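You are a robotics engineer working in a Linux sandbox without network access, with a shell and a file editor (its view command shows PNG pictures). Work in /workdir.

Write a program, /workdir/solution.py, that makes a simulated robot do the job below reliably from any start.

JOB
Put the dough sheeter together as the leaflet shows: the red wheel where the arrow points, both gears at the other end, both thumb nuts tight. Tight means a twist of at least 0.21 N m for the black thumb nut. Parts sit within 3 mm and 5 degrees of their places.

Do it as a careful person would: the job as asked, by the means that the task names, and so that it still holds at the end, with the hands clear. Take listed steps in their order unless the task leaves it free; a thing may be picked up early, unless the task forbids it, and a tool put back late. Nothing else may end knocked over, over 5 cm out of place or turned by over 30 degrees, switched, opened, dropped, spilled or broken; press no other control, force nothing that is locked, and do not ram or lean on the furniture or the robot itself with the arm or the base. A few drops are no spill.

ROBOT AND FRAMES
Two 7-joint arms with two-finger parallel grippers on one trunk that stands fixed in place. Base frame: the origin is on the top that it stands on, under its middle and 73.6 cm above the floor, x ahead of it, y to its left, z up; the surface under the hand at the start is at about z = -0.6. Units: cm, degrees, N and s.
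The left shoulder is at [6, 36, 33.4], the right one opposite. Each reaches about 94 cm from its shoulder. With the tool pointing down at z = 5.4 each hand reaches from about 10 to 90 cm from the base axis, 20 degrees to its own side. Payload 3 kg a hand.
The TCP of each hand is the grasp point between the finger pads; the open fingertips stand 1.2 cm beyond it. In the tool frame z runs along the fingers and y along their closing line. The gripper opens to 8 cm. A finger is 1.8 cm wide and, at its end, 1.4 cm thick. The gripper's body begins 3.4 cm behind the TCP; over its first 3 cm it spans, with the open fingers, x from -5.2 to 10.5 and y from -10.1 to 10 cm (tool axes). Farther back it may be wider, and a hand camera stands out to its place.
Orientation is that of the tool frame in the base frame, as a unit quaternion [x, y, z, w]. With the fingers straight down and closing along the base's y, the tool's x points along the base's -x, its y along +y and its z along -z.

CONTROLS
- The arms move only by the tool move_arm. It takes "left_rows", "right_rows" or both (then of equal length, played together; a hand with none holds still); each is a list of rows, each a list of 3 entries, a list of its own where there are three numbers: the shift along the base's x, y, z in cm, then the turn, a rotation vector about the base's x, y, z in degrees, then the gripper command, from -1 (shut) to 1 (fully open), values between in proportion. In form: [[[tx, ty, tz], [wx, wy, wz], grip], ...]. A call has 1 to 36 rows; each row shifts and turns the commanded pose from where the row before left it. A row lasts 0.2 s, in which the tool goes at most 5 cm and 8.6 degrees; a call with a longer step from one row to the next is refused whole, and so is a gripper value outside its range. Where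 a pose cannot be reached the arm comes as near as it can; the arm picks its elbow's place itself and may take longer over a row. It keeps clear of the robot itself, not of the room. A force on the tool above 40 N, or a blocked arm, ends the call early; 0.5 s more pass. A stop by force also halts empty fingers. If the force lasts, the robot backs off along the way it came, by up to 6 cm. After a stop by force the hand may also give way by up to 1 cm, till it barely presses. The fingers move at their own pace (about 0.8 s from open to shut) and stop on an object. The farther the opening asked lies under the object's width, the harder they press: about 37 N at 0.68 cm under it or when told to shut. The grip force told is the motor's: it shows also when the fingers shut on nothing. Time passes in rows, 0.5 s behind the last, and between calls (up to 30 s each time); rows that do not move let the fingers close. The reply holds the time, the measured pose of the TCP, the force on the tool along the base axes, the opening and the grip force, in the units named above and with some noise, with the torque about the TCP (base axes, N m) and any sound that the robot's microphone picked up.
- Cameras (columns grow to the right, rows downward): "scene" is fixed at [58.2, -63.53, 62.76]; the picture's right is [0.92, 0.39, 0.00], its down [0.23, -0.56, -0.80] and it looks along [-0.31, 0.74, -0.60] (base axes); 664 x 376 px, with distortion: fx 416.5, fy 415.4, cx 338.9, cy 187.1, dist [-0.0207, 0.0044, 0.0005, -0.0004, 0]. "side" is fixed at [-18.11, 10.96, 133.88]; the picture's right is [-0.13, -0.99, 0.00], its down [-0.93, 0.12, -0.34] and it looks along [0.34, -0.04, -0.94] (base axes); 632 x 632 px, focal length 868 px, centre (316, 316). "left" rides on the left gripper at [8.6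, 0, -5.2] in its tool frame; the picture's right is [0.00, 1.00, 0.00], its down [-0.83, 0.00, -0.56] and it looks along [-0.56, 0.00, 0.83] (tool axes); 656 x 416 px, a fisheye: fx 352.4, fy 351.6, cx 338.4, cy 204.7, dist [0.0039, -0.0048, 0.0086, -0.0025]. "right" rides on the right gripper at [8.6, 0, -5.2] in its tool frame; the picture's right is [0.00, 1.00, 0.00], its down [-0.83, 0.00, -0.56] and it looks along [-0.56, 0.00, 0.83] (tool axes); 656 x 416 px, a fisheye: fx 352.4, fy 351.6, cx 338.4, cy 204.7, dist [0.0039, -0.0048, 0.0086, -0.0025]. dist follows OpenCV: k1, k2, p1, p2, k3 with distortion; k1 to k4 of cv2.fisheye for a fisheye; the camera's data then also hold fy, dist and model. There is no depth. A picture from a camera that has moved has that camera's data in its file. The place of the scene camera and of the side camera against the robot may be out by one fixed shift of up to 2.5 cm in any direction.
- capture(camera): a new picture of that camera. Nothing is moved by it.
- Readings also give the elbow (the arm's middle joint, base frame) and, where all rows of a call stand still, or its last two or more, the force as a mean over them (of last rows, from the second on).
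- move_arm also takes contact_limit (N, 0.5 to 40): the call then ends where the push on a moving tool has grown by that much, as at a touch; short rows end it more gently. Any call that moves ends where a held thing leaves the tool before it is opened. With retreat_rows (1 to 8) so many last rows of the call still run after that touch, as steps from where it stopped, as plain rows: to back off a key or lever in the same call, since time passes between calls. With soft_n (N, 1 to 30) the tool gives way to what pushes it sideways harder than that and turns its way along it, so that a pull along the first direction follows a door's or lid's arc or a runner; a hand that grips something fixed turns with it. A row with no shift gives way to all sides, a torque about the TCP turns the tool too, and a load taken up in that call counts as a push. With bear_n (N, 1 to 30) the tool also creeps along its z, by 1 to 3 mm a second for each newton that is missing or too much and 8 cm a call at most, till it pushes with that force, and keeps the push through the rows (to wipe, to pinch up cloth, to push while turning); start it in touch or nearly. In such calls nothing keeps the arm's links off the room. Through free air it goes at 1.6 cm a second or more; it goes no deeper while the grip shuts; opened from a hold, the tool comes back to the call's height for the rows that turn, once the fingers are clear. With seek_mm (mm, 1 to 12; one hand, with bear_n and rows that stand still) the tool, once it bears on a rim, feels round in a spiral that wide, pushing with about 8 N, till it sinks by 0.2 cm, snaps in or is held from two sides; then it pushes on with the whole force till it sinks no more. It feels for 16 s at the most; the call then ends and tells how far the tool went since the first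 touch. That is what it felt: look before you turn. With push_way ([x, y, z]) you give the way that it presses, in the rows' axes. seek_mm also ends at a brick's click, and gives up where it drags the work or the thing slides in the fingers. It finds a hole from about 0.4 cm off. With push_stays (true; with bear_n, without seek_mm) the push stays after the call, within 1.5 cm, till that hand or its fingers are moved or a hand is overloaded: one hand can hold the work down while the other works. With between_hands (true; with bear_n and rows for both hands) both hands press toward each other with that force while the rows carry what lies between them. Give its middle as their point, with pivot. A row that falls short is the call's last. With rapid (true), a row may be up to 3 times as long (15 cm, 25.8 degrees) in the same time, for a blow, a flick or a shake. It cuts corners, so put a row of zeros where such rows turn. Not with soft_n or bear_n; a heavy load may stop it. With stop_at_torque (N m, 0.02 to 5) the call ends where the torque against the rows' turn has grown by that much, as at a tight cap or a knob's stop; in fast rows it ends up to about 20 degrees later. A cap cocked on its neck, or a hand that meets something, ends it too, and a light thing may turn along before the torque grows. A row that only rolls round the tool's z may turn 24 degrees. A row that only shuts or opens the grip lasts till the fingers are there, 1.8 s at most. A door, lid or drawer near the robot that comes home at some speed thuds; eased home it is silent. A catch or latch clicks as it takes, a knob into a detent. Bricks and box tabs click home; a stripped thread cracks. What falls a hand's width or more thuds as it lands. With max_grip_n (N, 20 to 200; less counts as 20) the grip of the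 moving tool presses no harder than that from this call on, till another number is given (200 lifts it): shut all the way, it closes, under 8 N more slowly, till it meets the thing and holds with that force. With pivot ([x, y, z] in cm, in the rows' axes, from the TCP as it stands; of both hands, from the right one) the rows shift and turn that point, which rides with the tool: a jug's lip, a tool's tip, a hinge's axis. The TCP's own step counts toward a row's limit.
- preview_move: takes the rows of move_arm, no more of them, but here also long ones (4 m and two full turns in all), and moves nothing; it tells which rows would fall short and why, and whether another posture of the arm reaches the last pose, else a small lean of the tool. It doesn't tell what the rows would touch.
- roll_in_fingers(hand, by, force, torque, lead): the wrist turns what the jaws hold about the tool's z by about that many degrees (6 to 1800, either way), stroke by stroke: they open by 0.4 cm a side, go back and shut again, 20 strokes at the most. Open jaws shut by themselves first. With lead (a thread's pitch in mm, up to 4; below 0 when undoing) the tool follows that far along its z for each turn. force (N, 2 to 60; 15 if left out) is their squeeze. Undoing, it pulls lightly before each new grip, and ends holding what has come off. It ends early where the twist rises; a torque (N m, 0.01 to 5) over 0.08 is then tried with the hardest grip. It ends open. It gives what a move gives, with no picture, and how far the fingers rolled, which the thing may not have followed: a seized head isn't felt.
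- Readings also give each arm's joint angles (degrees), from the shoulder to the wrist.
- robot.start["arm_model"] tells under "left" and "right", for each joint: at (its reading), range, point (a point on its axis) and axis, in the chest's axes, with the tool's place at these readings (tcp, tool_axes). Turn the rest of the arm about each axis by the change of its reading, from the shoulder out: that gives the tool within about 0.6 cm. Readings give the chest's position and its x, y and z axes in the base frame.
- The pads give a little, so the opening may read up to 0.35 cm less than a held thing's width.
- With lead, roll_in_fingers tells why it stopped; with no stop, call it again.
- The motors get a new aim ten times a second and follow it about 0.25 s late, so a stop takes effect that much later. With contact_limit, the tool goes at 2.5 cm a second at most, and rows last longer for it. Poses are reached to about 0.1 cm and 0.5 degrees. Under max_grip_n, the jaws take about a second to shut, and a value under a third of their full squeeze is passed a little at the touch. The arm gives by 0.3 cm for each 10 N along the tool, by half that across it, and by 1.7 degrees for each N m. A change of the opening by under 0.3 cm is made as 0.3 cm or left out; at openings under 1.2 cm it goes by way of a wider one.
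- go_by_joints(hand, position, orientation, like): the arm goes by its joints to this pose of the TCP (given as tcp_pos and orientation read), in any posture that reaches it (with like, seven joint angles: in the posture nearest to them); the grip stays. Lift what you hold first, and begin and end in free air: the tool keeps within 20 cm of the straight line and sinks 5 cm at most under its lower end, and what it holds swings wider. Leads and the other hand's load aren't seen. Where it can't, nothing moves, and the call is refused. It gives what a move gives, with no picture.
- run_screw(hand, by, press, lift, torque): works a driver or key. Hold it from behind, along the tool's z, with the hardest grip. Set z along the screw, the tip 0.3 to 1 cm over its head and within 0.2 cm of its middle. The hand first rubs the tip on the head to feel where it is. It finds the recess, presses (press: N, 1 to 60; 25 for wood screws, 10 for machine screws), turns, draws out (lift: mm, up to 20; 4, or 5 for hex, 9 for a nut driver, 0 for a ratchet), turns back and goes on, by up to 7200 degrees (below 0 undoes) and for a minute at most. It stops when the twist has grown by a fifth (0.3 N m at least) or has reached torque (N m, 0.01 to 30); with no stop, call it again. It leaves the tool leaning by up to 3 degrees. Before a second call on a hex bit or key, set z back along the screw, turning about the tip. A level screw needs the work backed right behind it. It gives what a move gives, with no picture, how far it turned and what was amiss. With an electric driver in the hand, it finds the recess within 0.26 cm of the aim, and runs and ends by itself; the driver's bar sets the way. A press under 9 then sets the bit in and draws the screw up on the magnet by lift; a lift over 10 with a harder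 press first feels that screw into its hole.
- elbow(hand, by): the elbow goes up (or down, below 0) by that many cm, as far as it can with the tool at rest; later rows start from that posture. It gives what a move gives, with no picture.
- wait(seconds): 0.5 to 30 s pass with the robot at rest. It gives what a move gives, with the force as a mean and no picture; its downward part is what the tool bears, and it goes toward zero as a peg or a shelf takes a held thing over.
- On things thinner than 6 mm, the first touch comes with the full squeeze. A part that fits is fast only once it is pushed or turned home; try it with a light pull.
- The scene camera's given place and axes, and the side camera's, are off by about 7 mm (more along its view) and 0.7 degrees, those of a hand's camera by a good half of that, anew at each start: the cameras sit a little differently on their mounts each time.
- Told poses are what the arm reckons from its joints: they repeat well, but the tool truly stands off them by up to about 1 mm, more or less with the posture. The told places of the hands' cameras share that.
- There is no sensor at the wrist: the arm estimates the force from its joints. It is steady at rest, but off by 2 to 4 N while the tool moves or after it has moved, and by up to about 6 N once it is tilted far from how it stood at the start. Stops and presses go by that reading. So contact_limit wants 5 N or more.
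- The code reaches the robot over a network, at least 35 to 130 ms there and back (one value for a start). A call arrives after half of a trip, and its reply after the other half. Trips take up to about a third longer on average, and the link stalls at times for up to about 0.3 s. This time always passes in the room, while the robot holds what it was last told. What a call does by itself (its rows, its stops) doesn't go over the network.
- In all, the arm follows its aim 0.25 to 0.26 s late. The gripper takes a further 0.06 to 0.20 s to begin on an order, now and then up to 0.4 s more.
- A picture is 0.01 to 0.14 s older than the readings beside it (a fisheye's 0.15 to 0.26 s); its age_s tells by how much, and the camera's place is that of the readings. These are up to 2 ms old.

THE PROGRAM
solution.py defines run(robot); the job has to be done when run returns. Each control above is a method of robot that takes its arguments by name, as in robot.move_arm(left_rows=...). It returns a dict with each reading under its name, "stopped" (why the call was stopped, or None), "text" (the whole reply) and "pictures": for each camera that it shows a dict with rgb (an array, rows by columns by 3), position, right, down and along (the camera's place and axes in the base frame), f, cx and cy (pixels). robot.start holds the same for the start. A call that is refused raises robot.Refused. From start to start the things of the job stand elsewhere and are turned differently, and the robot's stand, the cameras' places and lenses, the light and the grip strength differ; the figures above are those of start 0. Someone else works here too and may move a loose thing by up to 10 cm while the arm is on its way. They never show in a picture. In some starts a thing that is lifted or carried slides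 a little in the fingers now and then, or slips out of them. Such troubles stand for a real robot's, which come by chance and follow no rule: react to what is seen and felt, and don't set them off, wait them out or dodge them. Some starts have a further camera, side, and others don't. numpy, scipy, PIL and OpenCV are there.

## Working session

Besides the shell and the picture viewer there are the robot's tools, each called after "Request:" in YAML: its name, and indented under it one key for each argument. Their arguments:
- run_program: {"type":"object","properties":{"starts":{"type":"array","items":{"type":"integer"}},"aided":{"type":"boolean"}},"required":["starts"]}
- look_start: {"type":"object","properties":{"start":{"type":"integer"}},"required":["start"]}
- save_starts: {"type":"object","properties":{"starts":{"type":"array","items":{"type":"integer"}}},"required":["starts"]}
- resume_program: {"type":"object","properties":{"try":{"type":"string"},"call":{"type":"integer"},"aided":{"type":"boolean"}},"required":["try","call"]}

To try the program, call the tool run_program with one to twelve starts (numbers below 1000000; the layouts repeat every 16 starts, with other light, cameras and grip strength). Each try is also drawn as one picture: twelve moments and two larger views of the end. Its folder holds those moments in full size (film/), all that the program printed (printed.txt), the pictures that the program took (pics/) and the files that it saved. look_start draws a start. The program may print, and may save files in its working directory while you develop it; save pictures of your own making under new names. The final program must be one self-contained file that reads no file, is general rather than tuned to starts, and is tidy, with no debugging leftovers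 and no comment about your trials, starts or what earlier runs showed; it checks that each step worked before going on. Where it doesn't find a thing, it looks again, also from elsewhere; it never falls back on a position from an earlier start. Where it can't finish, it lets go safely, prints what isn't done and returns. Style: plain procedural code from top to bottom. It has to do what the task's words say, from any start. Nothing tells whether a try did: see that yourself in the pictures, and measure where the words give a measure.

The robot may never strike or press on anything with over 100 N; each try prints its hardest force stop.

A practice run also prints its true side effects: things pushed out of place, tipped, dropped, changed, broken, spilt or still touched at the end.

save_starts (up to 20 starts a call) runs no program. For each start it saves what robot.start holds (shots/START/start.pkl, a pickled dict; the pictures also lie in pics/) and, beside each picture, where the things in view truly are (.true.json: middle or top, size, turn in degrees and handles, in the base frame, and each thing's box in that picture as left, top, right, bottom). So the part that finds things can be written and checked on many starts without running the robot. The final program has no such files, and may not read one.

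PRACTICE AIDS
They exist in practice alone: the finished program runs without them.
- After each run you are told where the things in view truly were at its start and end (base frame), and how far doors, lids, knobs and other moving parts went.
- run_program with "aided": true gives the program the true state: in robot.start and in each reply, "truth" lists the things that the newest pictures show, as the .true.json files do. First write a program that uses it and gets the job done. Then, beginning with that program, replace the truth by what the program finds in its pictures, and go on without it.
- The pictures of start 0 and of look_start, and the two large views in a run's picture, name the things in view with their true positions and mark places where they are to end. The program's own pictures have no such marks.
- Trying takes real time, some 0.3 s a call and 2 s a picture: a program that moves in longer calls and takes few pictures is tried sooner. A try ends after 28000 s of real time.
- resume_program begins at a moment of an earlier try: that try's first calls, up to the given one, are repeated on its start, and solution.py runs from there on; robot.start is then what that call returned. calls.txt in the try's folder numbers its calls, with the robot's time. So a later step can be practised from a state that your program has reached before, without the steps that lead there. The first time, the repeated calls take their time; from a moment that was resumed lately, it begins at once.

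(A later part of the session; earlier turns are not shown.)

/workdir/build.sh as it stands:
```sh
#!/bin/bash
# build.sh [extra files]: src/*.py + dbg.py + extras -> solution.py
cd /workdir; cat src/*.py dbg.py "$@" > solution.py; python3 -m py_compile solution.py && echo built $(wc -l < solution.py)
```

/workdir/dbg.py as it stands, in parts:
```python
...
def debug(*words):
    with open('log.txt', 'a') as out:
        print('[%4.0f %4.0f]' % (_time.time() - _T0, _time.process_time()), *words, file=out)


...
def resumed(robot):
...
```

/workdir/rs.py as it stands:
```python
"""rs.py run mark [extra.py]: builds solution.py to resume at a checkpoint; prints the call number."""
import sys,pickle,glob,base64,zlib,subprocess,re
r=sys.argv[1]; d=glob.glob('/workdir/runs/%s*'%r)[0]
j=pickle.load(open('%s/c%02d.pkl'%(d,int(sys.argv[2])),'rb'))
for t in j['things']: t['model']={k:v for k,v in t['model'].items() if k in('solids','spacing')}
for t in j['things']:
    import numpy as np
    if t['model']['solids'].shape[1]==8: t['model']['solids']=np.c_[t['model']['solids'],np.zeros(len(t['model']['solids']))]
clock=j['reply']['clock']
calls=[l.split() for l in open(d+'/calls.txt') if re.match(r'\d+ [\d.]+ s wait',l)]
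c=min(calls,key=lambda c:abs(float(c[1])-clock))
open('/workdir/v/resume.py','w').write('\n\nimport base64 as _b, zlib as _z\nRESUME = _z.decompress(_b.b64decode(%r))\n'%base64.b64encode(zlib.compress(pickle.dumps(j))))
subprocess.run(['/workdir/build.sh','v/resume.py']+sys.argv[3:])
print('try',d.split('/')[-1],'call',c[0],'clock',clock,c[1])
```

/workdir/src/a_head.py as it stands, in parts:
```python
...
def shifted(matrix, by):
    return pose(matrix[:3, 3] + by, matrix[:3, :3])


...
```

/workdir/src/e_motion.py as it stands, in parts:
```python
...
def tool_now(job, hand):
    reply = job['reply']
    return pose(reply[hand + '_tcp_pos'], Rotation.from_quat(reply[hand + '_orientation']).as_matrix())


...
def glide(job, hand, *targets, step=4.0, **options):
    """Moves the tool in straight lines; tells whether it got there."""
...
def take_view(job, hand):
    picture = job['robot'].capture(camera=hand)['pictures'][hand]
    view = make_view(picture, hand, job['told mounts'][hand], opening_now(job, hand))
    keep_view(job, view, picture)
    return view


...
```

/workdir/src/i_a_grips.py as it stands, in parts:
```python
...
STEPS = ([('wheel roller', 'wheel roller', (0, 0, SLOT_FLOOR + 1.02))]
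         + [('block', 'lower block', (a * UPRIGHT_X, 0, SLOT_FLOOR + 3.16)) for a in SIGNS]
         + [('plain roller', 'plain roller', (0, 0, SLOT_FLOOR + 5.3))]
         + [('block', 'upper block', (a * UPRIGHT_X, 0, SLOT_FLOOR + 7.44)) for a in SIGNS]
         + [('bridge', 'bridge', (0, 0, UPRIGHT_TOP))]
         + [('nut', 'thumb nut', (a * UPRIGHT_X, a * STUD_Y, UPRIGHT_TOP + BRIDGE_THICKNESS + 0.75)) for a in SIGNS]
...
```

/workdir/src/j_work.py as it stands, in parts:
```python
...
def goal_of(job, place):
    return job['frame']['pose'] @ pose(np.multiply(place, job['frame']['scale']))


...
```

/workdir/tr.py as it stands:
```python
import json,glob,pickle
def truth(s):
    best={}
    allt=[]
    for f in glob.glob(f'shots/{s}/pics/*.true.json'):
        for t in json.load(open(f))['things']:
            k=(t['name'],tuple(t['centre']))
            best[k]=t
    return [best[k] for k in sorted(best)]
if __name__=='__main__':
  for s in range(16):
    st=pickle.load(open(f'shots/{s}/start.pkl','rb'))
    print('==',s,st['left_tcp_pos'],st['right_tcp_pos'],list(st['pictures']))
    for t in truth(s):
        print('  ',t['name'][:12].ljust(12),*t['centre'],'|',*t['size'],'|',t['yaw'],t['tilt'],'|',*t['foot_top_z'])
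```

```bash
cd /workdir; cat src/f_find.py src/h_parts.py
```

```text
# ---------------------------------------------------------------- colours seen from above

CELL = 0.25
GRID = np.stack(np.meshgrid(np.arange(-10, 85, CELL), np.arange(-75, 90, CELL), indexing='ij'), -1)


def tints(rgb):
    """Redness, yellowness and lightness."""
    red, green, blue = np.moveaxis(np.log(rgb.astype(np.float32) + 6), -1, 0)
    return np.stack([red - green, (red + green) / 2 - blue, (red + green + blue) / 3], -1)


def set_white(job, hand):
    """The grey fingers give a camera's colour cast, and the table the tint of the wood."""
    views = [view for view in job['views'] if view['hand'] == hand]
    fingers = surface_points(finger_solids(views[0]['opening']), 0.3)
    pixels = project(views[0]['lens'], apply(inverse(job['mounts'][hand]), fingers[fingers[:, 2] < -0.5]))
    pixels = pixels[None, pixels[:, 1] < views[0]['rgb'].shape[0] - 4]
    white = np.median([tints(sample(view['rgb'], pixels))[0] for view in views], (0, 1)) * (1, 1, 0)
    seen = np.concatenate([tints(view['rgb'][::8, ::8]).reshape(-1, 3) for view in views]) - white
    job['white'][hand], job['wood'][hand] = white, np.median(seen[(seen[:, 1] > 0.1) & (seen[:, 0] > 0)], 0)


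def ramp(values, low, high):
    return np.clip((values - low) / (high - low), 0, 1)


def colour_share(job, view, colour):
    """For each pixel, how well it matches a colour."""
    if 'tints' not in view:
        view['tints'] = np.moveaxis(tints(cv2.blur(view['rgb'], (3, 3))) - job['white'][view['hand']], -1, 0)
    red, yellow, light = view['tints']
    wood = job['wood'][view['hand']]
    grey = ramp(yellow, 0.75 * wood[1], 0.35 * wood[1]) * ramp(np.abs(red - 0.01), 0.14, 0.07)
    return {'green': lambda: ramp(red, -0.06, -0.16),
            'red': lambda: ramp(red, 0.4, 0.65),
            'brass': lambda: ramp(yellow - wood[1], 0.15, 0.45) * ramp(red, 0.7, 0.5),
            'white': lambda: grey * ramp(light - wood[2], -0.15, 0.25),
            'black': lambda: grey * ramp(light - wood[2], 0.45, 0.1) * ramp(yellow, -0.2, -0.1),
            'steel': lambda: grey,
            'grain': lambda: np.clip(light - cv2.GaussianBlur(light, (0, 0), 4), -0.04, 0.04),
            'wood': lambda: ramp(yellow + red, 0, 1.2 * (wood[0] + wood[1]))}[colour]()


def blot(mask, view, points):
    """Blanks the outline of points given in the camera's axes."""
    points = points[points[:, 2] > 0.3 * np.linalg.norm(points, axis=1)]
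    if len(points):
        cv2.fillConvexPoly(mask, cv2.convexHull(project(view['lens'], points).astype(np.int32)), 0)


def clear_pixels(job, view, things):
    """Where a picture shows neither the robot nor one of the things."""
    mask = np.ones(view['rgb'].shape[:2], np.float32)
    mask[[0, -1]] = mask[:, [0, -1]] = 0
    back = inverse(camera_of(job, view))
    groups = [(view['tool'], finger_solids(view['opening']), 1)] + [(view['tool'] @ at, solids, 1) for at, solids in HAND_BODY[:1]]
    groups += [(at, solids[solids[:, 3] + solids[:, 6] > 1], 1) for at, solids in ROBOT_FIXED]
    groups += [(thing['pose'], thing['model']['solids'][thing['kind'] == 'frame':], thing['scale']) for thing in things]
    for at, solids, scale in groups:
        for solid in solids[solids[:, 0] != HOLE]:
            blot(mask, view, apply(back @ at, scale * solid_hull(solid)))
    return cv2.erode(mask, np.ones((5, 5), np.uint8))


def solid_hull(solid):
    angle = np.linspace(0, 2 * np.pi, 16, endpoint=False)
    ring = np.c_[np.cos(angle), np.sin(angle)]
    ring = ring / np.abs(ring).max(1, keepdims=True) if solid[0] == BOX else ring
    spots = np.concatenate([np.c_[ring, np.full(16, end)] for end in (-1, 0, 1)])
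    return solid[1:4] + solid[4:7] * np.roll(spots, 1 if solid[0] == ROD_X else 0, 1)


def from_above(job, views, colours, height, things):
    """Maps of the colours on a level plane, from all views that see it past the things."""
    cells = np.dstack([GRID[::4, ::4], np.full(GRID[::4, ::4].shape[:2], height)])
    rows, columns = (np.indices(GRID.shape[:2]) / 4).astype(np.float32)
    total, weights = 0, 0.02
    for view in views:
        points = apply(inverse(camera_of(job, view)), cells)
        span = np.linalg.norm(points, axis=-1)
        worth = (30 / np.maximum(span, 30)) ** 2 * ((camera_of(job, view)[2, 3] - height) / span) ** 3
        coarse = np.dstack([project(view['lens'], points), worth]).astype(np.float32)
        fine = cv2.remap(coarse, columns, rows, cv2.INTER_LINEAR, borderMode=cv2.BORDER_REPLICATE)
        weight = sample(clear_pixels(job, view, things), fine) * fine[..., 2]
        total = total + np.array([sample(colour_share(job, view, colour), fine) for colour in colours]) * weight
        weights = weights + weight
    return dict(zip(colours, total / weights))


def map_peaks(maps, patches, yaws, count, apart, region=True):
    """The best places for a pattern of patches: (colour, x, half length, half width, weight of the rim) each."""
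    reach = int(max(abs(x) + length + width for _, x, length, width, _ in patches) / CELL) + 6
    spots = np.moveaxis(np.indices((2 * reach + 1,) * 2) - reach, 0, -1) * CELL
    scores = []
    for yaw in yaws:
        local, kernels = spots @ turn(Z, yaw)[:2, :2], {}
        for colour, x, length, width, rim_weight in patches:
            out = (np.abs(local - (x, 0)) - (length, width)).max(-1)
            inside, rim = out < 0, (out > 0.4) & (out < 1.4)
            kernels[colour] = kernels.get(colour, 0) + inside / inside.sum() - rim_weight * rim / rim.sum()
        scores.append(sum(cv2.filter2D(maps[colour], -1, kernels[colour]) for colour in kernels) / len(patches))
    best, which = np.max(scores, 0) * region, np.argmax(scores, 0)
    peaks = []
    for _ in range(count):
        cell = np.unravel_index(best.argmax(), best.shape)
        peaks.append((best[cell], GRID[cell], yaws[which[cell]]))
        best[np.linalg.norm(GRID - GRID[cell], axis=-1) < apart] = -1
    return peaks


# ---------------------------------------------------------------- fitting things to pictures

def edge_maps(view):
    """How near each pixel is to a colour step, for eight directions of the step."""
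    if 'edges' not in view:
        across, down = (cv2.Sobel(view['image'], -1, *order) / 4 for order in ((1, 0), (0, 1)))
        xx, yy, xy = (across * across).sum(-1), (down * down).sum(-1), (across * down).sum(-1)
        slope = np.sqrt(xx + yy)
        strength = np.clip((slope - view['grain']) / (slope + 4 * view['grain']), 0, 1)
        doubled = np.arctan2(2 * xy, xx - yy)
        layers = [strength * np.maximum(np.cos(doubled - index * np.pi / 4), 0) ** 2 for index in range(8)]
        view['edges'] = np.array([255 * cv2.GaussianBlur(cv2.dilate(layer, np.ones((3, 3), np.uint8)), (0, 0), 1.2)
                                  for layer in layers], np.uint8)
    return view['edges']


def screens_in(job, view, things):
    """What may hide a thing in a view: the fingers and the given things."""
    back = inverse(camera_of(job, view))
    return ([(finger_solids(view['opening']) + np.r_[0, 0, 0, 0, 0.15, 0.15, 0.15, 0, 0], back @ view['tool'], 1)]
            + [(thing['model']['solids'], back @ thing['pose'], thing['scale']) for thing in things])


def screening(job, view, thing):
    """The known things that lie near the line of sight to a thing."""
    eye = camera_of(job, view)[:3, 3]
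    line = np.linspace(eye, thing['pose'][:3, 3], 30)
    size = np.linalg.norm(model_points(thing['model']), axis=1).max() + 1
    return [other for other in job['things'] if other is not thing and other['kind'] != 'board' and
            inside_distance(other['model']['solids'], apply(inverse(other['pose']), line) / other['scale']).min() < size]


def best_views(job, views, thing, count):
    """The views that show most of a thing, from differing sides."""
    worth, ways = [], []
    for view in views:
        camera = camera_of(job, view)
        way = camera[:3, 3] - thing['pose'][:3, 3]
        screens = screens_in(job, view, screening(job, view, thing))
        seen = visible_edges(view, thing['model'], inverse(camera) @ thing['pose'], thing['scale'], screens)
        worth.append(len(seen['points']) ** 2 / max(np.linalg.norm(way), 18))
        ways.append(unit(way))
    worth, ways, chosen = np.array(worth), np.array(ways), []
    floor = 0.06 * worth.max()
    while len(chosen) < count and worth.max() > floor:
        chosen.append(worth.argmax())
        worth *= np.clip(np.linalg.norm(ways - ways[chosen[-1]], axis=1) * 2 + 0.3, 0, 1)
        worth[chosen] = 0
    return [views[index] for index in chosen]


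def best_poses(job, views, thing, poses, span, count):
    """Of the poses, each shifted within a span, those whose outlines lie best on the pictures' edges."""
    shifts = np.stack(np.meshgrid(*[np.linspace(-half, half, 2 * int(np.ceil(half / 0.25)) + 1) for half in span]),
                      -1).reshape(-1, 3)
    total, samples = np.zeros((len(poses), len(shifts))), np.full((len(poses), 1), 10.0)
    for view in views:
        back, maps = inverse(camera_of(job, view)), edge_maps(view)
        screens = screens_in(job, view, screening(job, view, thing))
        for index, at in enumerate(poses):
            edges = visible_edges(view, thing['model'], back @ at, thing['scale'], screens)
            some = slice(None, None, 1 + len(edges['points']) // 120)
            points = apply(back @ at, edges['points'][some] * thing['scale'])
            pixels, normal = edges['pixels'][some], edges['normal'][some]
            slope = np.stack([project(view['lens'], points + way) - pixels for way in back[:3, :3].T], -1)
            column, row = np.moveaxis(np.rint(pixels[..., None] + slope @ shifts.T).astype(int), 1, 0)
            layer = np.rint(np.arctan2(normal[:, 1], normal[:, 0]) * 8 / np.pi).astype(int) % 8
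            total[index] += maps[layer[:, None], row.clip(0, maps.shape[1] - 1), column.clip(0, maps.shape[2] - 1)].sum(0)
            samples[index] += len(points)
    score = total / samples
    return [shifted(poses[index], shifts[score[index].argmax()]) for index in np.argsort(-score.max(1))[:count]]


def fit_thing(job, views, thing, at, spread=(1, 1, 1, 15, 15, 15), reaches=(6, 4, 3, 2), about=None):
    """A thing's pose that fits the views, from a first guess, and the share of its edges that were found.

    spread tells how far the guess may be off along and about the axes of the pose about, or the base's.
    """
    about = pose(at[:3, 3]) if about is None else about
    backs, rest = [inverse(camera_of(job, view)) @ about for view in views], inverse(about) @ at
    sights = [(view, thing['model'], screens_in(job, view, screening(job, view, thing))) for view in views]
    values, share, _ = fit_edges(sights, lambda six: [(back @ nudge(six) @ rest, thing['scale']) for back in backs],
                                 np.zeros(6), spread, reaches)
    return about @ nudge(values) @ rest, share


def calibrate(job, views, reaches):
    """Fits the frame's pose and size, and how the cameras truly sit on the hands."""
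    frame = job['frame']
    start = frame['pose']
    told = job['told mounts']
    before = [np.r_[off[:3, 3], rotation_vector(off[:3, :3])]
              for off in (inverse(told[hand]) @ job['mounts'][hand] for hand in HANDS)]

    def unpack(values):
        mounts = {hand: told[hand] @ nudge(before[side] + values[7 + 6 * side:13 + 6 * side])
                  for side, hand in enumerate(HANDS)}
        return start @ nudge(values[:6]), frame['scale'] + values[6] / 10, mounts

    def place(values):
        at, scale, mounts = unpack(values)
        return [(inverse(view['tool'] @ mounts[view['hand']]) @ at, scale) for view in views]

    sights = [(view, frame['model'], screens_in(job, view, [])) for view in views]
    spread = [1, 1, 1, 0.1, 0.1, 3, 0.4] + [0.15, 0.15, 0.3, 0.3, 0.3, 0.3] * 2
    values, share, _ = fit_edges(sights, place, np.zeros(19), spread, reaches)
    frame['pose'], frame['scale'], job['mounts'] = unpack(values)
    return share


# ---------------------------------------------------------------- finding the loose parts

def leanings(tilts, count):
    return [turn(turn(Z, 360 * index / count)[:, 0], tilt) for tilt in tilts for index in range(count if tilt % 180 else 1)]


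def spun(axes, yaws):
    return [turn(Z, yaw) @ one for one in axes for yaw in yaws]


# For each kind: how many there are, its colour patches as seen from above and their heights over the table,
# the level of the patches in the model, how far its seeds may be off, and the attitudes it may lie in.
ROLLER_PATCHES = [('steel', 0, 5.5, 1.4, 0.4), ('brass', 7.4, 0.9, 0.7, 0), ('brass', -7.4, 0.9, 0.7, 0)]
ROLLER_ATTITUDES = spun([turn(Y, pitch) for pitch in range(-20, 21, 5)], (-4, 0, 4))
KINDS = {
    'wheel roller': {'count': 1, 'seeds': 3, 'sure': 0.36, 'patches': ROLLER_PATCHES + [('red', 9.3, 0.5, 2.4, 0)] * 2, 'heights': (3, 5),
                     'level': 0, 'span': (1, 1, 1.25), 'yaws': range(0, 360, 6), 'attitudes': ROLLER_ATTITUDES},
    'plain roller': {'count': 1, 'seeds': 3, 'sure': 0.36, 'patches': ROLLER_PATCHES + [('white', -9.1, 0.4, 1.6, 0)], 'heights': (2.5, 5),
                     'level': 0, 'span': (1, 1, 1.25), 'yaws': range(0, 360, 6), 'attitudes': ROLLER_ATTITUDES},
    'bridge': {'count': 1, 'seeds': 4, 'sure': 0.48, 'patches': [('green', 0, 8, 2.5, 0.5)], 'heights': (1, 2.5), 'level': 0.5,
               'span': (1, 1, 1.25), 'yaws': range(0, 180, 6),
               'attitudes': spun(leanings((0, 7, 14), 8) + [turn(X, roll) for roll in (90, 140, 220, 270)], (-2, 2))},
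    'plate': {'count': 2, 'seeds': 8, 'sure': 0.48, 'patches': [('white', 0, 5, 2.4, 0.7)], 'heights': (1,), 'level': 0.5,
              'span': (0.75, 0.75, 1.25), 'yaws': range(0, 180, 6),
              'attitudes': spun(leanings((0, 10), 8) + [turn(X, roll) for roll in (90, 180, 270)], (-2, 2))},
    'block': {'count': 4, 'seeds': 12, 'sure': 0.45, 'patches': [('brass', 0, 0.7, 0.7, 0.7)], 'heights': (1.7,), 'level': 0,
              'span': (0.5, 0.5, 0.75), 'yaws': [0],
              'attitudes': spun([np.eye(3), turn(X, 90), turn(Y, 90)], range(0, 180, 15))
              + spun(leanings((28,), 6), range(0, 180, 20))},
    'nut': {'count': 2, 'seeds': 30, 'sure': 0.48, 'patches': [('black', 0, 1.0, 1.0, 0.8)], 'heights': (1.7,), 'level': 0.2,
            'span': (0.5, 0.5, 0.75), 'yaws': [0], 'attitudes': leanings((0, 22, 45, 90, 140, 180), 10)},
}


def colour_match(job, views, thing, at):
    """How well the pictures show a thing's colours at a pose; None where they don't show the place."""
    found = []
    for view in views:
        seen = inverse(camera_of(job, view)) @ at
        screens = screens_in(job, view, screening(job, view, thing))
        for colour, x, length, width, _ in KINDS[thing['kind']]['patches']:
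            spots = [(x + a * length, b * width, KINDS[thing['kind']]['level']) for a in (-0.8, -0.3, 0.3, 0.8) for b in (-0.7, 0.7)]
            points = apply(seen, np.array(spots) * thing['scale'])
            pixels = project(view['lens'], points)
            good = (points[:, 2] > 1) & (pixels > 2).all(1) & (pixels < np.array(view['rgb'].shape[1::-1]) - 3).all(1)
            for solids, screen_seen, scale in screens:
                back = inverse(screen_seen)
                good &= ~hidden(solids, back[:3, 3] / scale, apply(back, points) / scale)
            found.extend(sample(colour_share(job, view, colour), pixels[None])[0, good])
    return np.mean(found) if len(found) >= 5 else None


def pin_down(job, views, thing, poses, span, tries):
    """Searches the poses for the one that fits the views; gives the thing that pose, and returns its worth."""
    best = 0, thing['pose']
    for guess in best_poses(job, views[:4], thing, poses, span, tries):
        at, share = fit_thing(job, views, thing, guess)
        sunk = table_height(job) - thing_points(thing, at)[:, 2].min()
        worth = share * np.sqrt(colour_match(job, views, thing, at) or 0) - max(0, sunk - 0.3)
        best = max(best, (worth, at), key=lambda pair: pair[0])
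    thing['pose'] = best[1]
    return best[0]


def overlaps(thing, other):
    """Whether a thing's middle lies in or right at another thing."""
    local = apply(inverse(other['pose']), [thing['pose'][:3, 3]]) / other['scale']
    return inside_distance(other['model']['solids'], local)[0] < 0.4


def candidates(job, views, kind, region, wanted):
    """Things of a kind that the views show apart from the known things, the likeliest first."""
    facts, peaks, found = KINDS[kind], [], []
    colours = sorted({patch[0] for patch in facts['patches']})
    for height in facts['heights']:
        maps = from_above(job, views, colours, table_height(job) + height, lying_things(job))
        peaks += [(*peak, height) for peak in map_peaks(maps, facts['patches'], facts['yaws'], facts['seeds'], 3, region)]
    for strength, place, yaw, height in sorted(peaks, key=lambda peak: -peak[0]):
        sure = [thing for thing in found if thing['worth'] > facts['sure']]
        if len(sure) >= wanted or strength < 0.1:
            break
        at = pose((*place, table_height(job) + height - facts['level']), turn(Z, yaw))
        thing = make_thing(kind, at, job['frame']['scale'])
        near = best_views(job, views, thing, 6)
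        if near and not any(overlaps(thing, other) for other in sure):
            poses = [at @ pose(axes=axes) for axes in facts['attitudes']]
            thing['worth'] = pin_down(job, near, thing, poses, facts['span'], 3)
            thing['strength'] = strength
            found.append(thing)
    kept = []
    for thing in sorted(found, key=lambda thing: -thing['worth']):
        if thing['worth'] > 0.25 and not any(overlaps(thing, other) for other in kept + lying_things(job)):
            kept.append(thing)
    return kept
```

```bash
cd /workdir; cat src/g_room.py off.py sv.py; cat t17.py
```

```text
# ---------------------------------------------------------------- the frame and the room

def find_frame(job):
    """Finds the frame in the first pictures; tells whether its edges fit."""
    views, best = job['views'], (0, None, None, None)
    green = from_above(job, views, ['green'], 0.4, [])
    (_, place, yaw), = map_peaks(green, [('green', 0, 9.5, 8, 0.5)], range(-180, 0, 6), 1, 10)
    frame = job['frame'] = make_thing('frame', pose((*place, -0.4), turn(Z, yaw)), 1.0)
    job['things'] = [frame]
    near = best_views(job, views, frame, 12)
    poses = [frame['pose'] @ pose(axes=turn(Z, quarter + off)) for quarter in (0, 90) for off in range(-9, 10, 3)]
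    for scale in (0.94, 1.0, 1.06, 0.88, 1.12):
        frame['scale'], job['mounts'] = scale, dict(job['told mounts'])
        frame['pose'], = best_poses(job, near[:6], frame, poses, (2, 2, 0.75), 1)
        share = calibrate(job, near, (12, 8, 5, 4, 3, 2))
        if share > best[0]:
            best = share, frame['pose'], frame['scale'], job['mounts']
        if share > 0.48:
            break
    _, frame['pose'], frame['scale'], job['mounts'] = best
    return best[0] > 0.36


def table_height(job):
    return job['frame']['pose'][2, 3]


def on_table(job, margin):
    """Which cells of the maps lie within the walls."""
    return (job['bounds'][1:, 3] - GRID @ job['bounds'][1:, :2].T).min(-1) > margin


def find_walls(job, wood):
    """Takes each edge of the table, but the robot's own, for a wall."""
    bounds = [[0, 0, -1, -table_height(job)]]
    for bearing, nearest in ((0, 62), (90, 40), (-90, 40)):
        best = 0, None, None
        for angle in bearing + np.arange(-15, 15.1, 0.5):
            normal = turn(Z, angle)[:, 0]
            offsets = np.maximum(GRID @ normal[:2], 0).ravel()
            profile = np.bincount((offsets / CELL).astype(int), wood.ravel())
            step = np.convolve(profile, np.r_[-np.ones(6), np.ones(6)], 'same')
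            step[:int(nearest / CELL)] = step[-20:] = 0
            if step.max() > best[0]:
                best = step.max(), normal, step.argmax() * CELL
        bounds.append([*best[1], max(best[2], 36 * abs(best[1][1]) + 15)])
    job['bounds'] = np.array(bounds)


def find_leaflet(job, wood):
    """The leaflet hides the wood behind the frame and leans away from the robot."""
    bare = (1 - wood) * on_table(job, 1) * (GRID[..., 0] > job['frame']['pose'][0, 3] + 8)
    best = 0, None
    patches = [('bare', 4, 4, 20.5, 0.4), ('wood', -2, 1.5, 20.5, 0)]
    for _, place, yaw in map_peaks({'bare': bare, 'wood': wood}, patches, range(-30, 31, 3), 4, 3):
        for scale in (0.96, 1.0, 1.04):
            poses = [pose((*place, table_height(job)), turn(Z, yaw + off - 90) @ turn(X, LEAFLET_LEAN))
                     @ pose((0, 15.3 * scale, 0)) for off in range(-6, 7, 2)]
            sheet = make_thing('leaflet', poses[3], scale, SHEET)
            views = best_views(job, job['views'], sheet, 6)
            at, share = fit_thing(job, views, sheet, best_poses(job, views, sheet, poses, (3, 4, 0), 1)[0],
                                  (1, 1, 1, 0.1, 0.1, 2), (8, 5, 3))
            if share > best[0]:
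                best = share, make_thing('leaflet', at, scale, LEAFLET)
        if best[0] > 0.5:
            break
    job['things'].append(best[1])
    return best[0]


def footprint(thing, margin):
    """Which cells of the maps lie under a thing's bounding box."""
    points = thing_points(thing, pose(axes=turn(Z, -heading(thing['pose'][:3, 0])) @ thing['pose'][:3, :3]))[:, :2]
    local = (GRID - thing['pose'][:2, 3]) @ turn(Z, heading(thing['pose'][:3, 0]))[:2, :2]
    return ((local > points.min(0) - margin) & (local < points.max(0) + margin)).all(-1)


def stripe_map(job):
    """Where the table bears the boldly striped wood of the parts board and the roller rest."""
    grain = from_above(job, job['views'], ['grain'], table_height(job) + 1, job['things'])['grain']
    across, down = cv2.Sobel(grain, -1, 1, 0), cv2.Sobel(grain, -1, 0, 1)
    xx, yy, xy = (cv2.GaussianBlur(square, (0, 0), 1.5) for square in (across * across, down * down, across * down))
    bold = np.sqrt(np.hypot(xx - yy, 2 * xy))
    usual = np.median(bold[on_table(job, 2) & (bold > 0.002)])
    return cv2.medianBlur(ramp(bold, 1.3 * usual, 2.6 * usual).astype(np.float32), 5)


def striped_patch(job, stripes, region):
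    """The pose and half sizes of the largest striped rectangle in a region."""
    (_, place, _), = map_peaks({'stripes': stripes}, [('stripes', 0, 8, 8, 0)], [0], 1, 1, region)
    steps, best = np.arange(-20, 20, CELL), (-np.inf, None, None)
    spots = np.stack(np.meshgrid(steps, steps, indexing='ij'), -1)
    for yaw in np.arange(0, 90, 1.5):
        cells = (place + spots @ turn(Z, yaw)[:2, :2].T - GRID[0, 0]) / CELL
        local, spans = sample(stripes * region, cells[..., ::-1]) - 0.36, [slice(50, 110)] * 2
        for axis in (0, 1, 0, 1):
            sums = np.r_[0, np.cumsum((local[:, spans[1]] if axis == 0 else local[spans[0]].T).sum(1))]
            first, last = np.indices((len(sums),) * 2)
            gain = np.where(np.abs((last - first) * CELL - 20) < 6, sums[last] - sums[first], -np.inf)
            spans[axis] = slice(*np.unravel_index(gain.argmax(), gain.shape))
        low, high = (steps[0] + CELL * (np.array(ends) - 0.5) for ends in zip(*[(span.start, span.stop) for span in spans]))
        at = pose((*place, table_height(job)), turn(Z, yaw)) @ pose((*(low + high) / 2, 0))
        best = max(best, (gain.max(), at, (high - low) / 2 - 0.4), key=lambda trial: trial[0])
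    return best[1:]


def find_stands(job):
    """Finds the roller rest by its forks, under a roller or in a striped patch; the other patch is the board."""
    stripes = stripe_map(job)
    filled, region, seeds = stripes.copy(), on_table(job, 0) & ~footprint(job['frame'], 0), []
    for thing in job['things']:
        if thing['kind'] in KINDS and thing_points(thing)[:, 2].min() > table_height(job) + 0.6:
            filled[footprint(thing, 0.5) & (stripes < 0.6)] = 0.6
            if 'roller' in thing['kind']:
                under = pose((*thing['pose'][:2, 3], table_height(job)), turn(Z, heading(thing['pose'][:3, 0])))
                seeds += [under @ pose((0, a * 4.56, 0)) for a in SIGNS]
    at, half = striped_patch(job, filled, region)
    seeds += [at, striped_patch(job, filled, region & ~footprint(make_thing('board', at, 1.0, parts_board(*half)), 1))[0]]
    rest, fits = make_thing('rest', at, job['frame']['scale']), []
    for rest['pose'] in seeds:
        views = best_views(job, job['views'], rest, 6)
        poses = [rest['pose'] @ pose(axes=turn(Z, quarter + off)) for quarter in (0, 90) for off in range(-9, 10, 3)]
        guess, = best_poses(job, views[:4], rest, poses, (3, 3, 0), 1)
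        fits.append(fit_thing(job, views, rest, guess, (1, 1, 0.1, 0.1, 0.1, 3)))
    rest['pose'] = max(fits, key=lambda fit: fit[1])[0]
    at, half = striped_patch(job, filled, region & ~footprint(rest, 1))
    boards = [make_thing('board', at @ pose(axes=turn(Z, 90 * quarter)), 1.0,
                         parts_board(*np.maximum(np.roll(half, quarter) + (0.6, -0.1), 10))) for quarter in range(4)]

    def stripes_on_rails(board):
        points = thing_points(board)
        cells = (points[points[:, 2] > table_height(job) + 1.5, :2] - GRID[0, 0]) / CELL
        return sample(stripes, cells[None, :, ::-1]).mean()

    job['things'] += [rest, min(boards, key=stripes_on_rails)]
"""Offline helpers: exec all of src, load saved views."""
import glob,os,sys,time,pickle
exec(''.join(open(f).read() for f in sorted(glob.glob('/workdir/src/*.py'))))
np.set_printoptions(precision=2,suppress=True,linewidth=200)
from tr import truth
def debug(*w): print(*w)
def keep_view(job,view,p): view['name']='x'
def load_view(f):
    small,hand,mount,opening,clock,joints=pickle.load(open(f,'rb')); p=dict(small); p['rgb']=cv2.imdecode(p['rgb'],1)
    v=make_view(p,hand,mount,opening); v['name']=os.path.basename(f)[:-4]; v['told']=mount; v['joints']=joints; v['clock']=clock; return v
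def load_run(d): return [load_view(f) for f in sorted(glob.glob(d+'/v*.pkl'))]
def survey(s): return load_run('/workdir/runs/%03d_start%d'%(7 if s<12 else 8,s))
def offjob(views):
    m={v['hand']:v['told'] for v in views}
    return {'views':views,'mounts':dict(m),'told mounts':m,'things':[],'held':None}
def bgr(rgb,gamma=0.8): return (255*(np.clip(rgb[:,:,::-1],0,255)/255.)**gamma).astype(np.uint8)
def grid(ims,cols,out,scale=1):
    ims=[i if i.ndim==3 else cv2.cvtColor(i,cv2.COLOR_GRAY2BGR) for i in ims]
    while len(ims)%cols: ims.append(ims[0]*0)
    M=np.vstack([np.hstack(ims[k:k+cols]) for k in range(0,len(ims),cols)])
    if scale!=1: M=cv2.resize(M,None,fx=scale,fy=scale,interpolation=cv2.INTER_AREA if scale<1 else cv2.INTER_CUBIC)
    cv2.imwrite(out,M)
def label(im,t):
    im=np.ascontiguousarray(im); cv2.putText(im,str(t),(3,14),0,0.5,(0,255,255),1); return im
def overlay(job,view,things,sc=1,crop=None,colour=(255,0,255),focus=0):
    im=cv2.resize(bgr(view['rgb'],0.7),None,fx=sc,fy=sc,interpolation=cv2.INTER_CUBIC); back=inverse(camera_of(job,view))
    for t in things:
        e=visible_edges(view,t['model'],back@t['pose'],t['scale'],[])
        for p in e['pixels']: cv2.circle(im,tuple(np.round((p+0.5)*sc-0.5).astype(int)),1 if sc>1.5 else 0,colour,-1)
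    if crop:
        c=project(view['lens'],apply(back,things[focus]['pose'][:3,3]))*sc
        im=cv2.getRectSubPix(im,crop,tuple(map(float,np.round(np.clip(c,-500,4000)))))
    return label(im,view.get('name',''))
def roomjob(s):
    V=survey(s); job=offjob(V); job.update(pickle.load(open('/workdir/rooms.pkl','rb'))[s]); return job
def mosaic(job,V,h,things,cell=0.125,box=(0,70,-55,65)):
    G=np.stack(np.meshgrid(np.arange(box[0],box[1],cell),np.arange(box[2],box[3],cell),indexing='ij'),-1)
    cells=np.dstack([G,np.full(G.shape[:2],h)]); tot=0; W=1e-9
    for v in V:
        p=apply(inverse(camera_of(job,v)),cells); span=np.linalg.norm(p,axis=-1); px=project(v['lens'],p)
        w=sample(clear_pixels(job,v,things),px)*((camera_of(job,v)[2,3]-h)/span)**12*(40/span)**2
        im=sample(v['rgb'],px).astype(np.float32); tot=tot+im*w[...,None]; W=W+w
    return (tot/W[...,None])[::-1,::-1]
NAMES={'wheel roller':'wheel roller','plain roller':'plain roller','bridge':'green bridge','plate':'white feed plate','block':'brass block','nut':'black thumb nut'}
def centre_of(t):
    p=model_points(t['model']); c=(p.min(0)+p.max(0))/2
    if t['kind']=='wheel roller': c[0]=(12.3-9.55)/2
    return apply(t['pose'],c*t['scale'])
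def versus(t,T):
    c=centre_of(t); m=min([x for x in T if x['name']==NAMES[t['kind']]],key=lambda x:np.linalg.norm(c-x['centre']))
    per={'wheel roller':360,'plain roller':360}.get(t['kind'],180)
    dy=(heading(t['pose'][:3,0])-m['yaw']+per/2)%per-per/2
    tilt=np.degrees(np.arccos(np.clip(t['pose'][2,2],-1,1))) if 'roller' not in t['kind'] else np.degrees(np.arcsin(t['pose'][2,0]))
    return c-m['centre'],(0 if t['kind']=='nut' else dy),tilt,m['tilt']
def fresh(t):
    if t['kind'] in MODELS: t['model']=MODELS[t['kind']]
    elif t['model']['solids'].shape[1]==8: t['model']=model(np.c_[t['model']['solids'],np.zeros(len(t['model']['solids']))],t['model']['spacing'])
"""sv.py run view... : overlays of the job's things on saved views"""
exec(open('/workdir/off.py').read())
def state(d,n):
    job=pickle.load(open('%s/s%03d.pkl'%(d,n),'rb'))
    for t in job['things']:
        fresh(t)
    return job
def rundir(r): return glob.glob('/workdir/runs/%s*'%r)[0] if '_' not in r else '/workdir/runs/'+r
if __name__=='__main__':
    d=rundir(sys.argv[1]); ims=[]; plain='-p' in sys.argv
    for n in [int(a) for a in sys.argv[2:] if a[0]!='-']:
        v=load_view('%s/v%03d.pkl'%(d,n)); job=state(d,n)
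        ims.append(overlay(job,v,[] if plain else [t for t in job['things'] if t['kind'] in KINDS]))
    grid(ims,2 if len(ims)<7 else 3,'/workdir/v/a.png')
exec(open('/workdir/off.py').read())
exec(open('/workdir/t_survey.py').read())
class R: pass
def planjob(s):
    r=R(); r.start=pickle.load(open('/workdir/shots/%d/start.pkl'%s,'rb')); job=begin(r)
    job.update(pickle.load(open('/workdir/rooms.pkl','rb'))[s]); job['things']=pickle.load(open('v/all%d.pkl'%s,'rb')); job['frame']=job['things'][0]
    for t in job['things']:
        fresh(t)
        if 'roller' in t['kind']:
            x=t['pose'][:3,0]; y=unit(np.cross(Z,x)); t['pose'][:3,:3]=np.c_[x,y,np.cross(x,y)]
        elif t['kind'] in KINDS and truth(s) and versus(t,truth(s))[3]==0: 
            up=1 if t['pose'][2,2]>0 else -1
            t['pose'][:3,:3]=turn(Z,heading(t['pose'][:3,0]))
    job['things']=[t for t in job['things'] if t['kind'] not in KINDS or np.linalg.norm(versus(t,truth(s))[0])<2]
    T=truth(s); z0=[t for t in T if 'leaflet' in t['name']][0]['foot_top_z'][0]
    for t in job['things']:
        if t['kind'] in KINDS: t['pose'][2,3]+=-versus(t,T)[0][2]+table_height(job)-z0
    job['failed']=[]; job['busy']='left'; job['grips']={k:make_grips(job,k) for k in KINDS}
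    return job
if __name__=='__main__':
  for s in map(int,sys.argv[1:]):
    t0=time.time(); job=planjob(s); fr=job['frame']; print('==',s,round(time.time()-t0,1),{k:len(v) for k,v in job['grips'].items()} if s==0 else '')
    def shift(t):
        t0=time.time(); p=plan_shifting(job,t)
        if not p: print('   shift',t['kind'],t['pose'][:3,3].round(1),'NONE','%.1fs'%(time.time()-t0)); return False
        d=plan_laying_down(job,p['hand'],planning_scene(job,p['hand'],[t]),t,inverse(p['grip']['tool']),p['grip']['width'])
        print('   shift',t['kind'],t['pose'][:2,3].round(0),p['hand'][0],'c%.1f'%p['cost'],'tilt %.0f/%.0f'%(slant(-p['tool'][:3,2]),slant(-d['tool'][:3,2])),'w%.1f'%p['grip']['width'],'tcp',p['grip']['tool'][:3,3].round(1),'op+%.1f'%(p['opening']-p['grip']['width']),'to',d['at'][:2,3],'%.1fs'%(time.time()-t0))
        t['pose']=d['at']; return True
    for t in job['things']:
        if t['kind'] in ('block','nut') and (np.abs(apply(inverse(fr['pose']),t['pose'][:3,3])[:2])<np.array([10,8.5])*fr['scale']).all(): shift(t)
    for kind,name,place in STEPS:
        goal=fr['pose']@pose(np.array(place)*fr['scale'])
        ts=[t for t in job['things'] if t['kind']==kind and not t['placed']]
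        if not ts: continue
        t=ts[0]
        for k in range(3):
            t0=time.time(); p=plan_fitting(job,t,goal)
            if p:
                w=p['grip']['ways'][0]; job['busy']=p['hand']
                if p['cost']>9 or k: print(name[:9].ljust(9),t['pose'][:2,3].round(0),p['hand'][0],'c%.1f'%p['cost'],'tilt %.0f/%.0f'%(slant(-p['tool'][:3,2]),slant(-w[1][:3,2])),'tcp',p['grip']['tool'][:3,3].round(1),'op+%.1f'%(p['opening']-p['grip']['width']),'h',p['height'],'short %.1f'%w[2],'%.1fs'%(time.time()-t0))
                break
            print(name[:9].ljust(9),t['pose'][:3,3].round(1),'NONE','%.1fs'%(time.time()-t0))
            if not shift(t): break
        t['pose']=goal; t['placed']=True
```

```bash
cd /workdir; ls runs; ls runs/013*/ | tail -30; tail -30 runs/013*/log.txt; tail -8 runs/013*/calls.txt
```

```text
002_start0
003_start0
004_start0
006_start0
007_start0
007_start1
007_start10
007_start11
007_start2
007_start3
007_start4
007_start5
007_start6
007_start7
007_start8
007_start9
008_start12
008_start13
008_start14
008_start15
009_start3
010_start3
011_start3
012_start3
013_start3
v088.pkl
v089.pkl
v090.pkl
v091.pkl
v092.pkl
v093.pkl
v094.pkl
v095.pkl
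v096.pkl
v097.pkl
v098.pkl
v099.pkl
v100.pkl
v101.pkl
v102.pkl
v103.pkl
v104.pkl
v105.pkl
v106.pkl
v107.pkl
v108.pkl
v109.pkl
v110.pkl
v111.pkl
v112.pkl
v113.pkl
v114.pkl
v115.pkl
v116.pkl
v117.pkl
[ 218   24] put in bridge height 4.5 entry 2.09 short 0 tilt 0 [ 50.54  -4.31   0.   145.69  -0.7   38.55 -38.85]
[ 219   24] seat v106 0.66 [-0.   -0.   -0.01] [ 0.08 -0.07  0.03]
[ 219   24] frame v106 0.0 [-0.  0.  0.] [-0.  0. -0.]
[ 223   24] seat v107 0.68 [ 0.02  0.   -0.01] [ 0.02 -0.08  0.01]
[ 223   24] frame v107 0.53 [0.   0.08 0.03] [0.   0.   0.09]
[ 223   24] steady [ 0.01  0.07 -0.03 -0.13  0.16 -0.12]
[ 224   24] steady [-0.   -0.04 -0.04 -0.13  0.16 -0.2 ]
[ 225   24] steady [0.02 0.02 0.05 0.28 0.08 0.28]
[ 227   24] == checkpoint 25 step 6 clock 684.7 held True
[ 231   24] push (0, 0) -0.09 False [-0.3, 1.1, 0.2] [-0.36, -0.22, -0.16] [-0.01 -0.01]
[ 237   24] placed ['v109', 'v110'] 0.52 [ 0.04 -0.09 -0.07]
[ 238   24] == checkpoint 26 step 7 clock 698.5 held False
[ 245   25] inspect nut ['v111', 'v112'] 0.62 [29.88 30.46  1.35] [ 0.   -0.05  0.03] [-0.  0.  1.]
[ 246   26] plan thumb nut right exact 6.2 tilt 0 [0.   0.   1.15] 4.9 7.5 0
[ 251   26] still there v113 0.49 1.0 [ 0.02 -0.01 -0.  ] 0.0
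[ 253   26] still there v114 0.44 1.0 [-0.07 -0.04 -0.01] 0.2
[ 255   26] take right True None [-0.03 -0.02 -0.06]
[ 257   26] closed 2.92 2.87 [2.2, 0.2, 1.0]
[ 261   26] lifted 2.92 [2.2, -0.7, 2.9] [0.07, -0.01, -0.01]
[ 262   26] seat v115 0.68 [-0.09  0.02  0.06] [0.   1.13 0.01]
[ 263   26] == checkpoint 27 step 7 clock 736.4 held True
[ 271   27] put in nut height 4.5 entry 1.31 short 0 tilt 1 [  59.04    6.57    0.    131.36    0.35   43.34 -171.24]
[ 272   27] seat v116 0.69 [-0.01 -0.    0.01] [-0.07 -0.87  0.  ]
[ 272   27] frame v116 0.53 [-0.11  0.05 -0.01] [ 0.01  0.01 -0.15]
[ 276   27] seat v117 0.74 [-0.01  0.    0.01] [-0.03 -0.51  0.  ]
[ 276   27] frame v117 0.54 [-0.04  0.02 -0.05] [-0.07  0.01 -0.24]
[ 277   27] steady [ 0.   -0.06 -0.02 -0.1  -0.12  0.1 ]
[ 278   27] steady [ 0.02 -0.05 -0.01 -0.1  -0.12  0.1 ]
[ 279   27] steady [ 0.06  0.04 -0.03  0.07  0.33  0.1 ]
[ 280   27] == checkpoint 28 step 7 clock 751.7 held True
439 743.7 s capture
440 747.2 s move_arm
441 747.4 s capture
442 748.2 s move_arm
443 749.0 s move_arm
444 749.8 s move_arm
445 750.6 s move_arm
446 751.7 s wait
```

```bash
cd /workdir; export OMP_NUM_THREADS=1; python3 sv.py 013 110 112 115 117
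```

```text
(no output)
```

View /workdir/v/a.png

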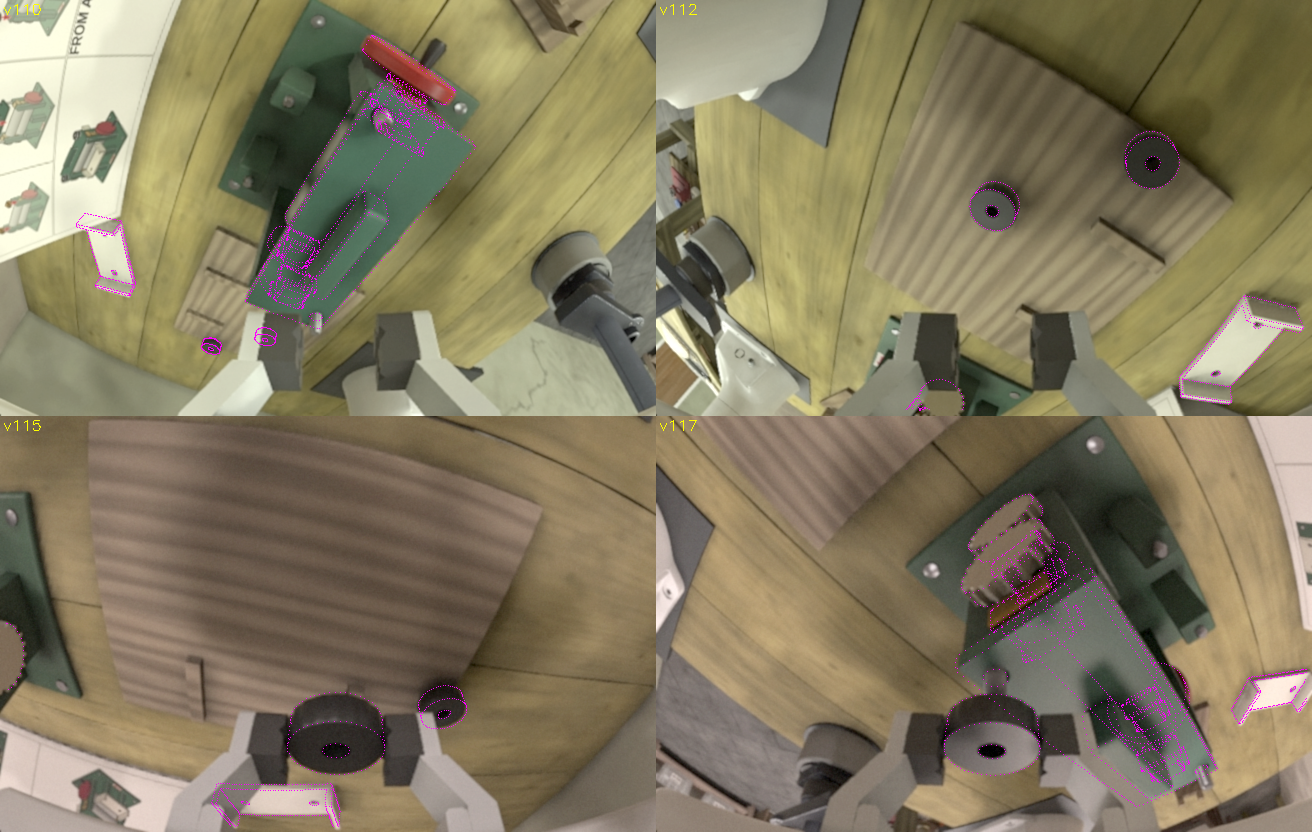

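```bash
cd /workdir; export OMP_NUM_THREADS=1; cat > x_nut.py <<'EOF'


def run(robot):
    job = resumed(robot)
    hand = job['held']['hand']
    goal = goal_of(job, STEPS[7][2])
    seat = job['held']['seat']
    def show(tag):
        r = job['reply']
        now = tool_now(job, hand)
        debug(tag, 'nut over goal', (now @ seat)[:3, 3] - goal[:3, 3], 'F', r[hand + '_wrist_force'], 'M', r[hand + '_moment'], 'w', r[hand + '_gripper_width'], 'j7', r[hand + '_joint angles'][6], 'stop', r['stopped'], 't', r['clock'])
    debug(robot.start['arm_model']['right']['range'] if 'arm_model' in robot.start else '', job['arms'][hand]['range'])
    show('start')
    glide(job, hand, shifted(job['aim'][hand], -Z * 1.5), step=0.1, contact_limit=6)
    show('touch')
    debug(job['reply']['text'])
    take_view(job, hand)
    for k in range(6):
        job['reply'] = robot.move_arm(**{hand + '_rows': [[[0, 0, 0], [0, 0, -8], -1]] * 5}, bear_n=6, stop_at_torque=0.3)
        show('turn %d' % k)
    debug(job['reply']['text'])
    take_view(job, hand)
    job['reply'] = robot.roll_in_fingers(hand=hand, by=360, force=15, torque=0.3, lead=1.25)
    show('rolled')
    debug(job['reply']['text'])
    debug({k: v for k, v in job['reply'].items() if not k.startswith(('left_', 'right_')) and k != 'text'})
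    take_view(job, hand)
EOF
python3 rs.py 013 28 x_nut.py
```

```text
built 2079
try 013_start3 call 446 clock 751.7 751.7
```

Request:
resume_program:
  try: "013_start3"
  call: 446

```text
start 3: the program ran to its end; ended at 799 s after 11 calls; force stops 0; side effects: none; picture: runs/014_start3/film.png
truly, at the start (base frame, cm): wheel roller middle [17.8, -2.8, 2.7], turned 122.0 degrees; plain roller middle [33.5, -28.6, 4.6], turned -106.0 degrees; brass block middle [16.0, 26.2, 0.8], turned -115.0 degrees; brass block middle [6.8, 15.2, 0.8], turned 108.0 degrees; brass block middle [39.9, 28.2, 1.7], turned 139.0 degrees; brass block middle [28.8, 48.0, 0.8], turned 49.0 degrees; green bridge middle [40.6, 16.5, 2.0], turned -180.0 degrees; white feed plate middle [54.1, 29.1, 0.9], turned 108.0 degrees; white feed plate middle [47.8, -27.5, 0.9], turned -37.0 degrees; black thumb nut middle [35.9, 38.2, 1.4], turned 156.0 degrees; black thumb nut middle [29.9, 30.4, 1.4], turned -41.0 degrees; leaflet middle [62.6, 1.2, 12.4], turned -90.0 degrees; sheeter parts board middle [32.3, 27.9, 0.5], turned -92.0 degrees
truly, at the end (base frame, cm): wheel roller middle [34.8, -0.2, 5.2], turned -90.0 degrees; plain roller middle [34.7, 1.9, 9.5], turned -90.0 degrees; brass block middle [34.7, 8.6, 11.6], turned -90.0 degrees; brass block middle [34.7, -6.1, 7.4], turned -90.0 degrees; brass block middle [34.8, 8.5, 7.4], turned -90.0 degrees; brass block middle [34.7, -6.2, 11.6], turned 90.0 degrees; green bridge middle [34.8, 1.3, 14.3], turned -90.0 degrees; white feed plate middle [54.1, 29.1, 0.9], turned 108.0 degrees; white feed plate middle [47.8, -27.5, 0.9], turned -37.0 degrees; black thumb nut middle [35.9, 38.2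, 1.4], turned 156.0 degrees; black thumb nut middle [32.6, 8.5, 15.0], turned -56.0 degrees; sheeter parts board middle [32.3, 27.9, 0.5], turned -92.0 degrees; leaflet middle [62.6, 1.2, 12.4], turned -90.0 degrees; roller rest middle [28.9, -28.1, 2.2], turned -106.0 degrees
```

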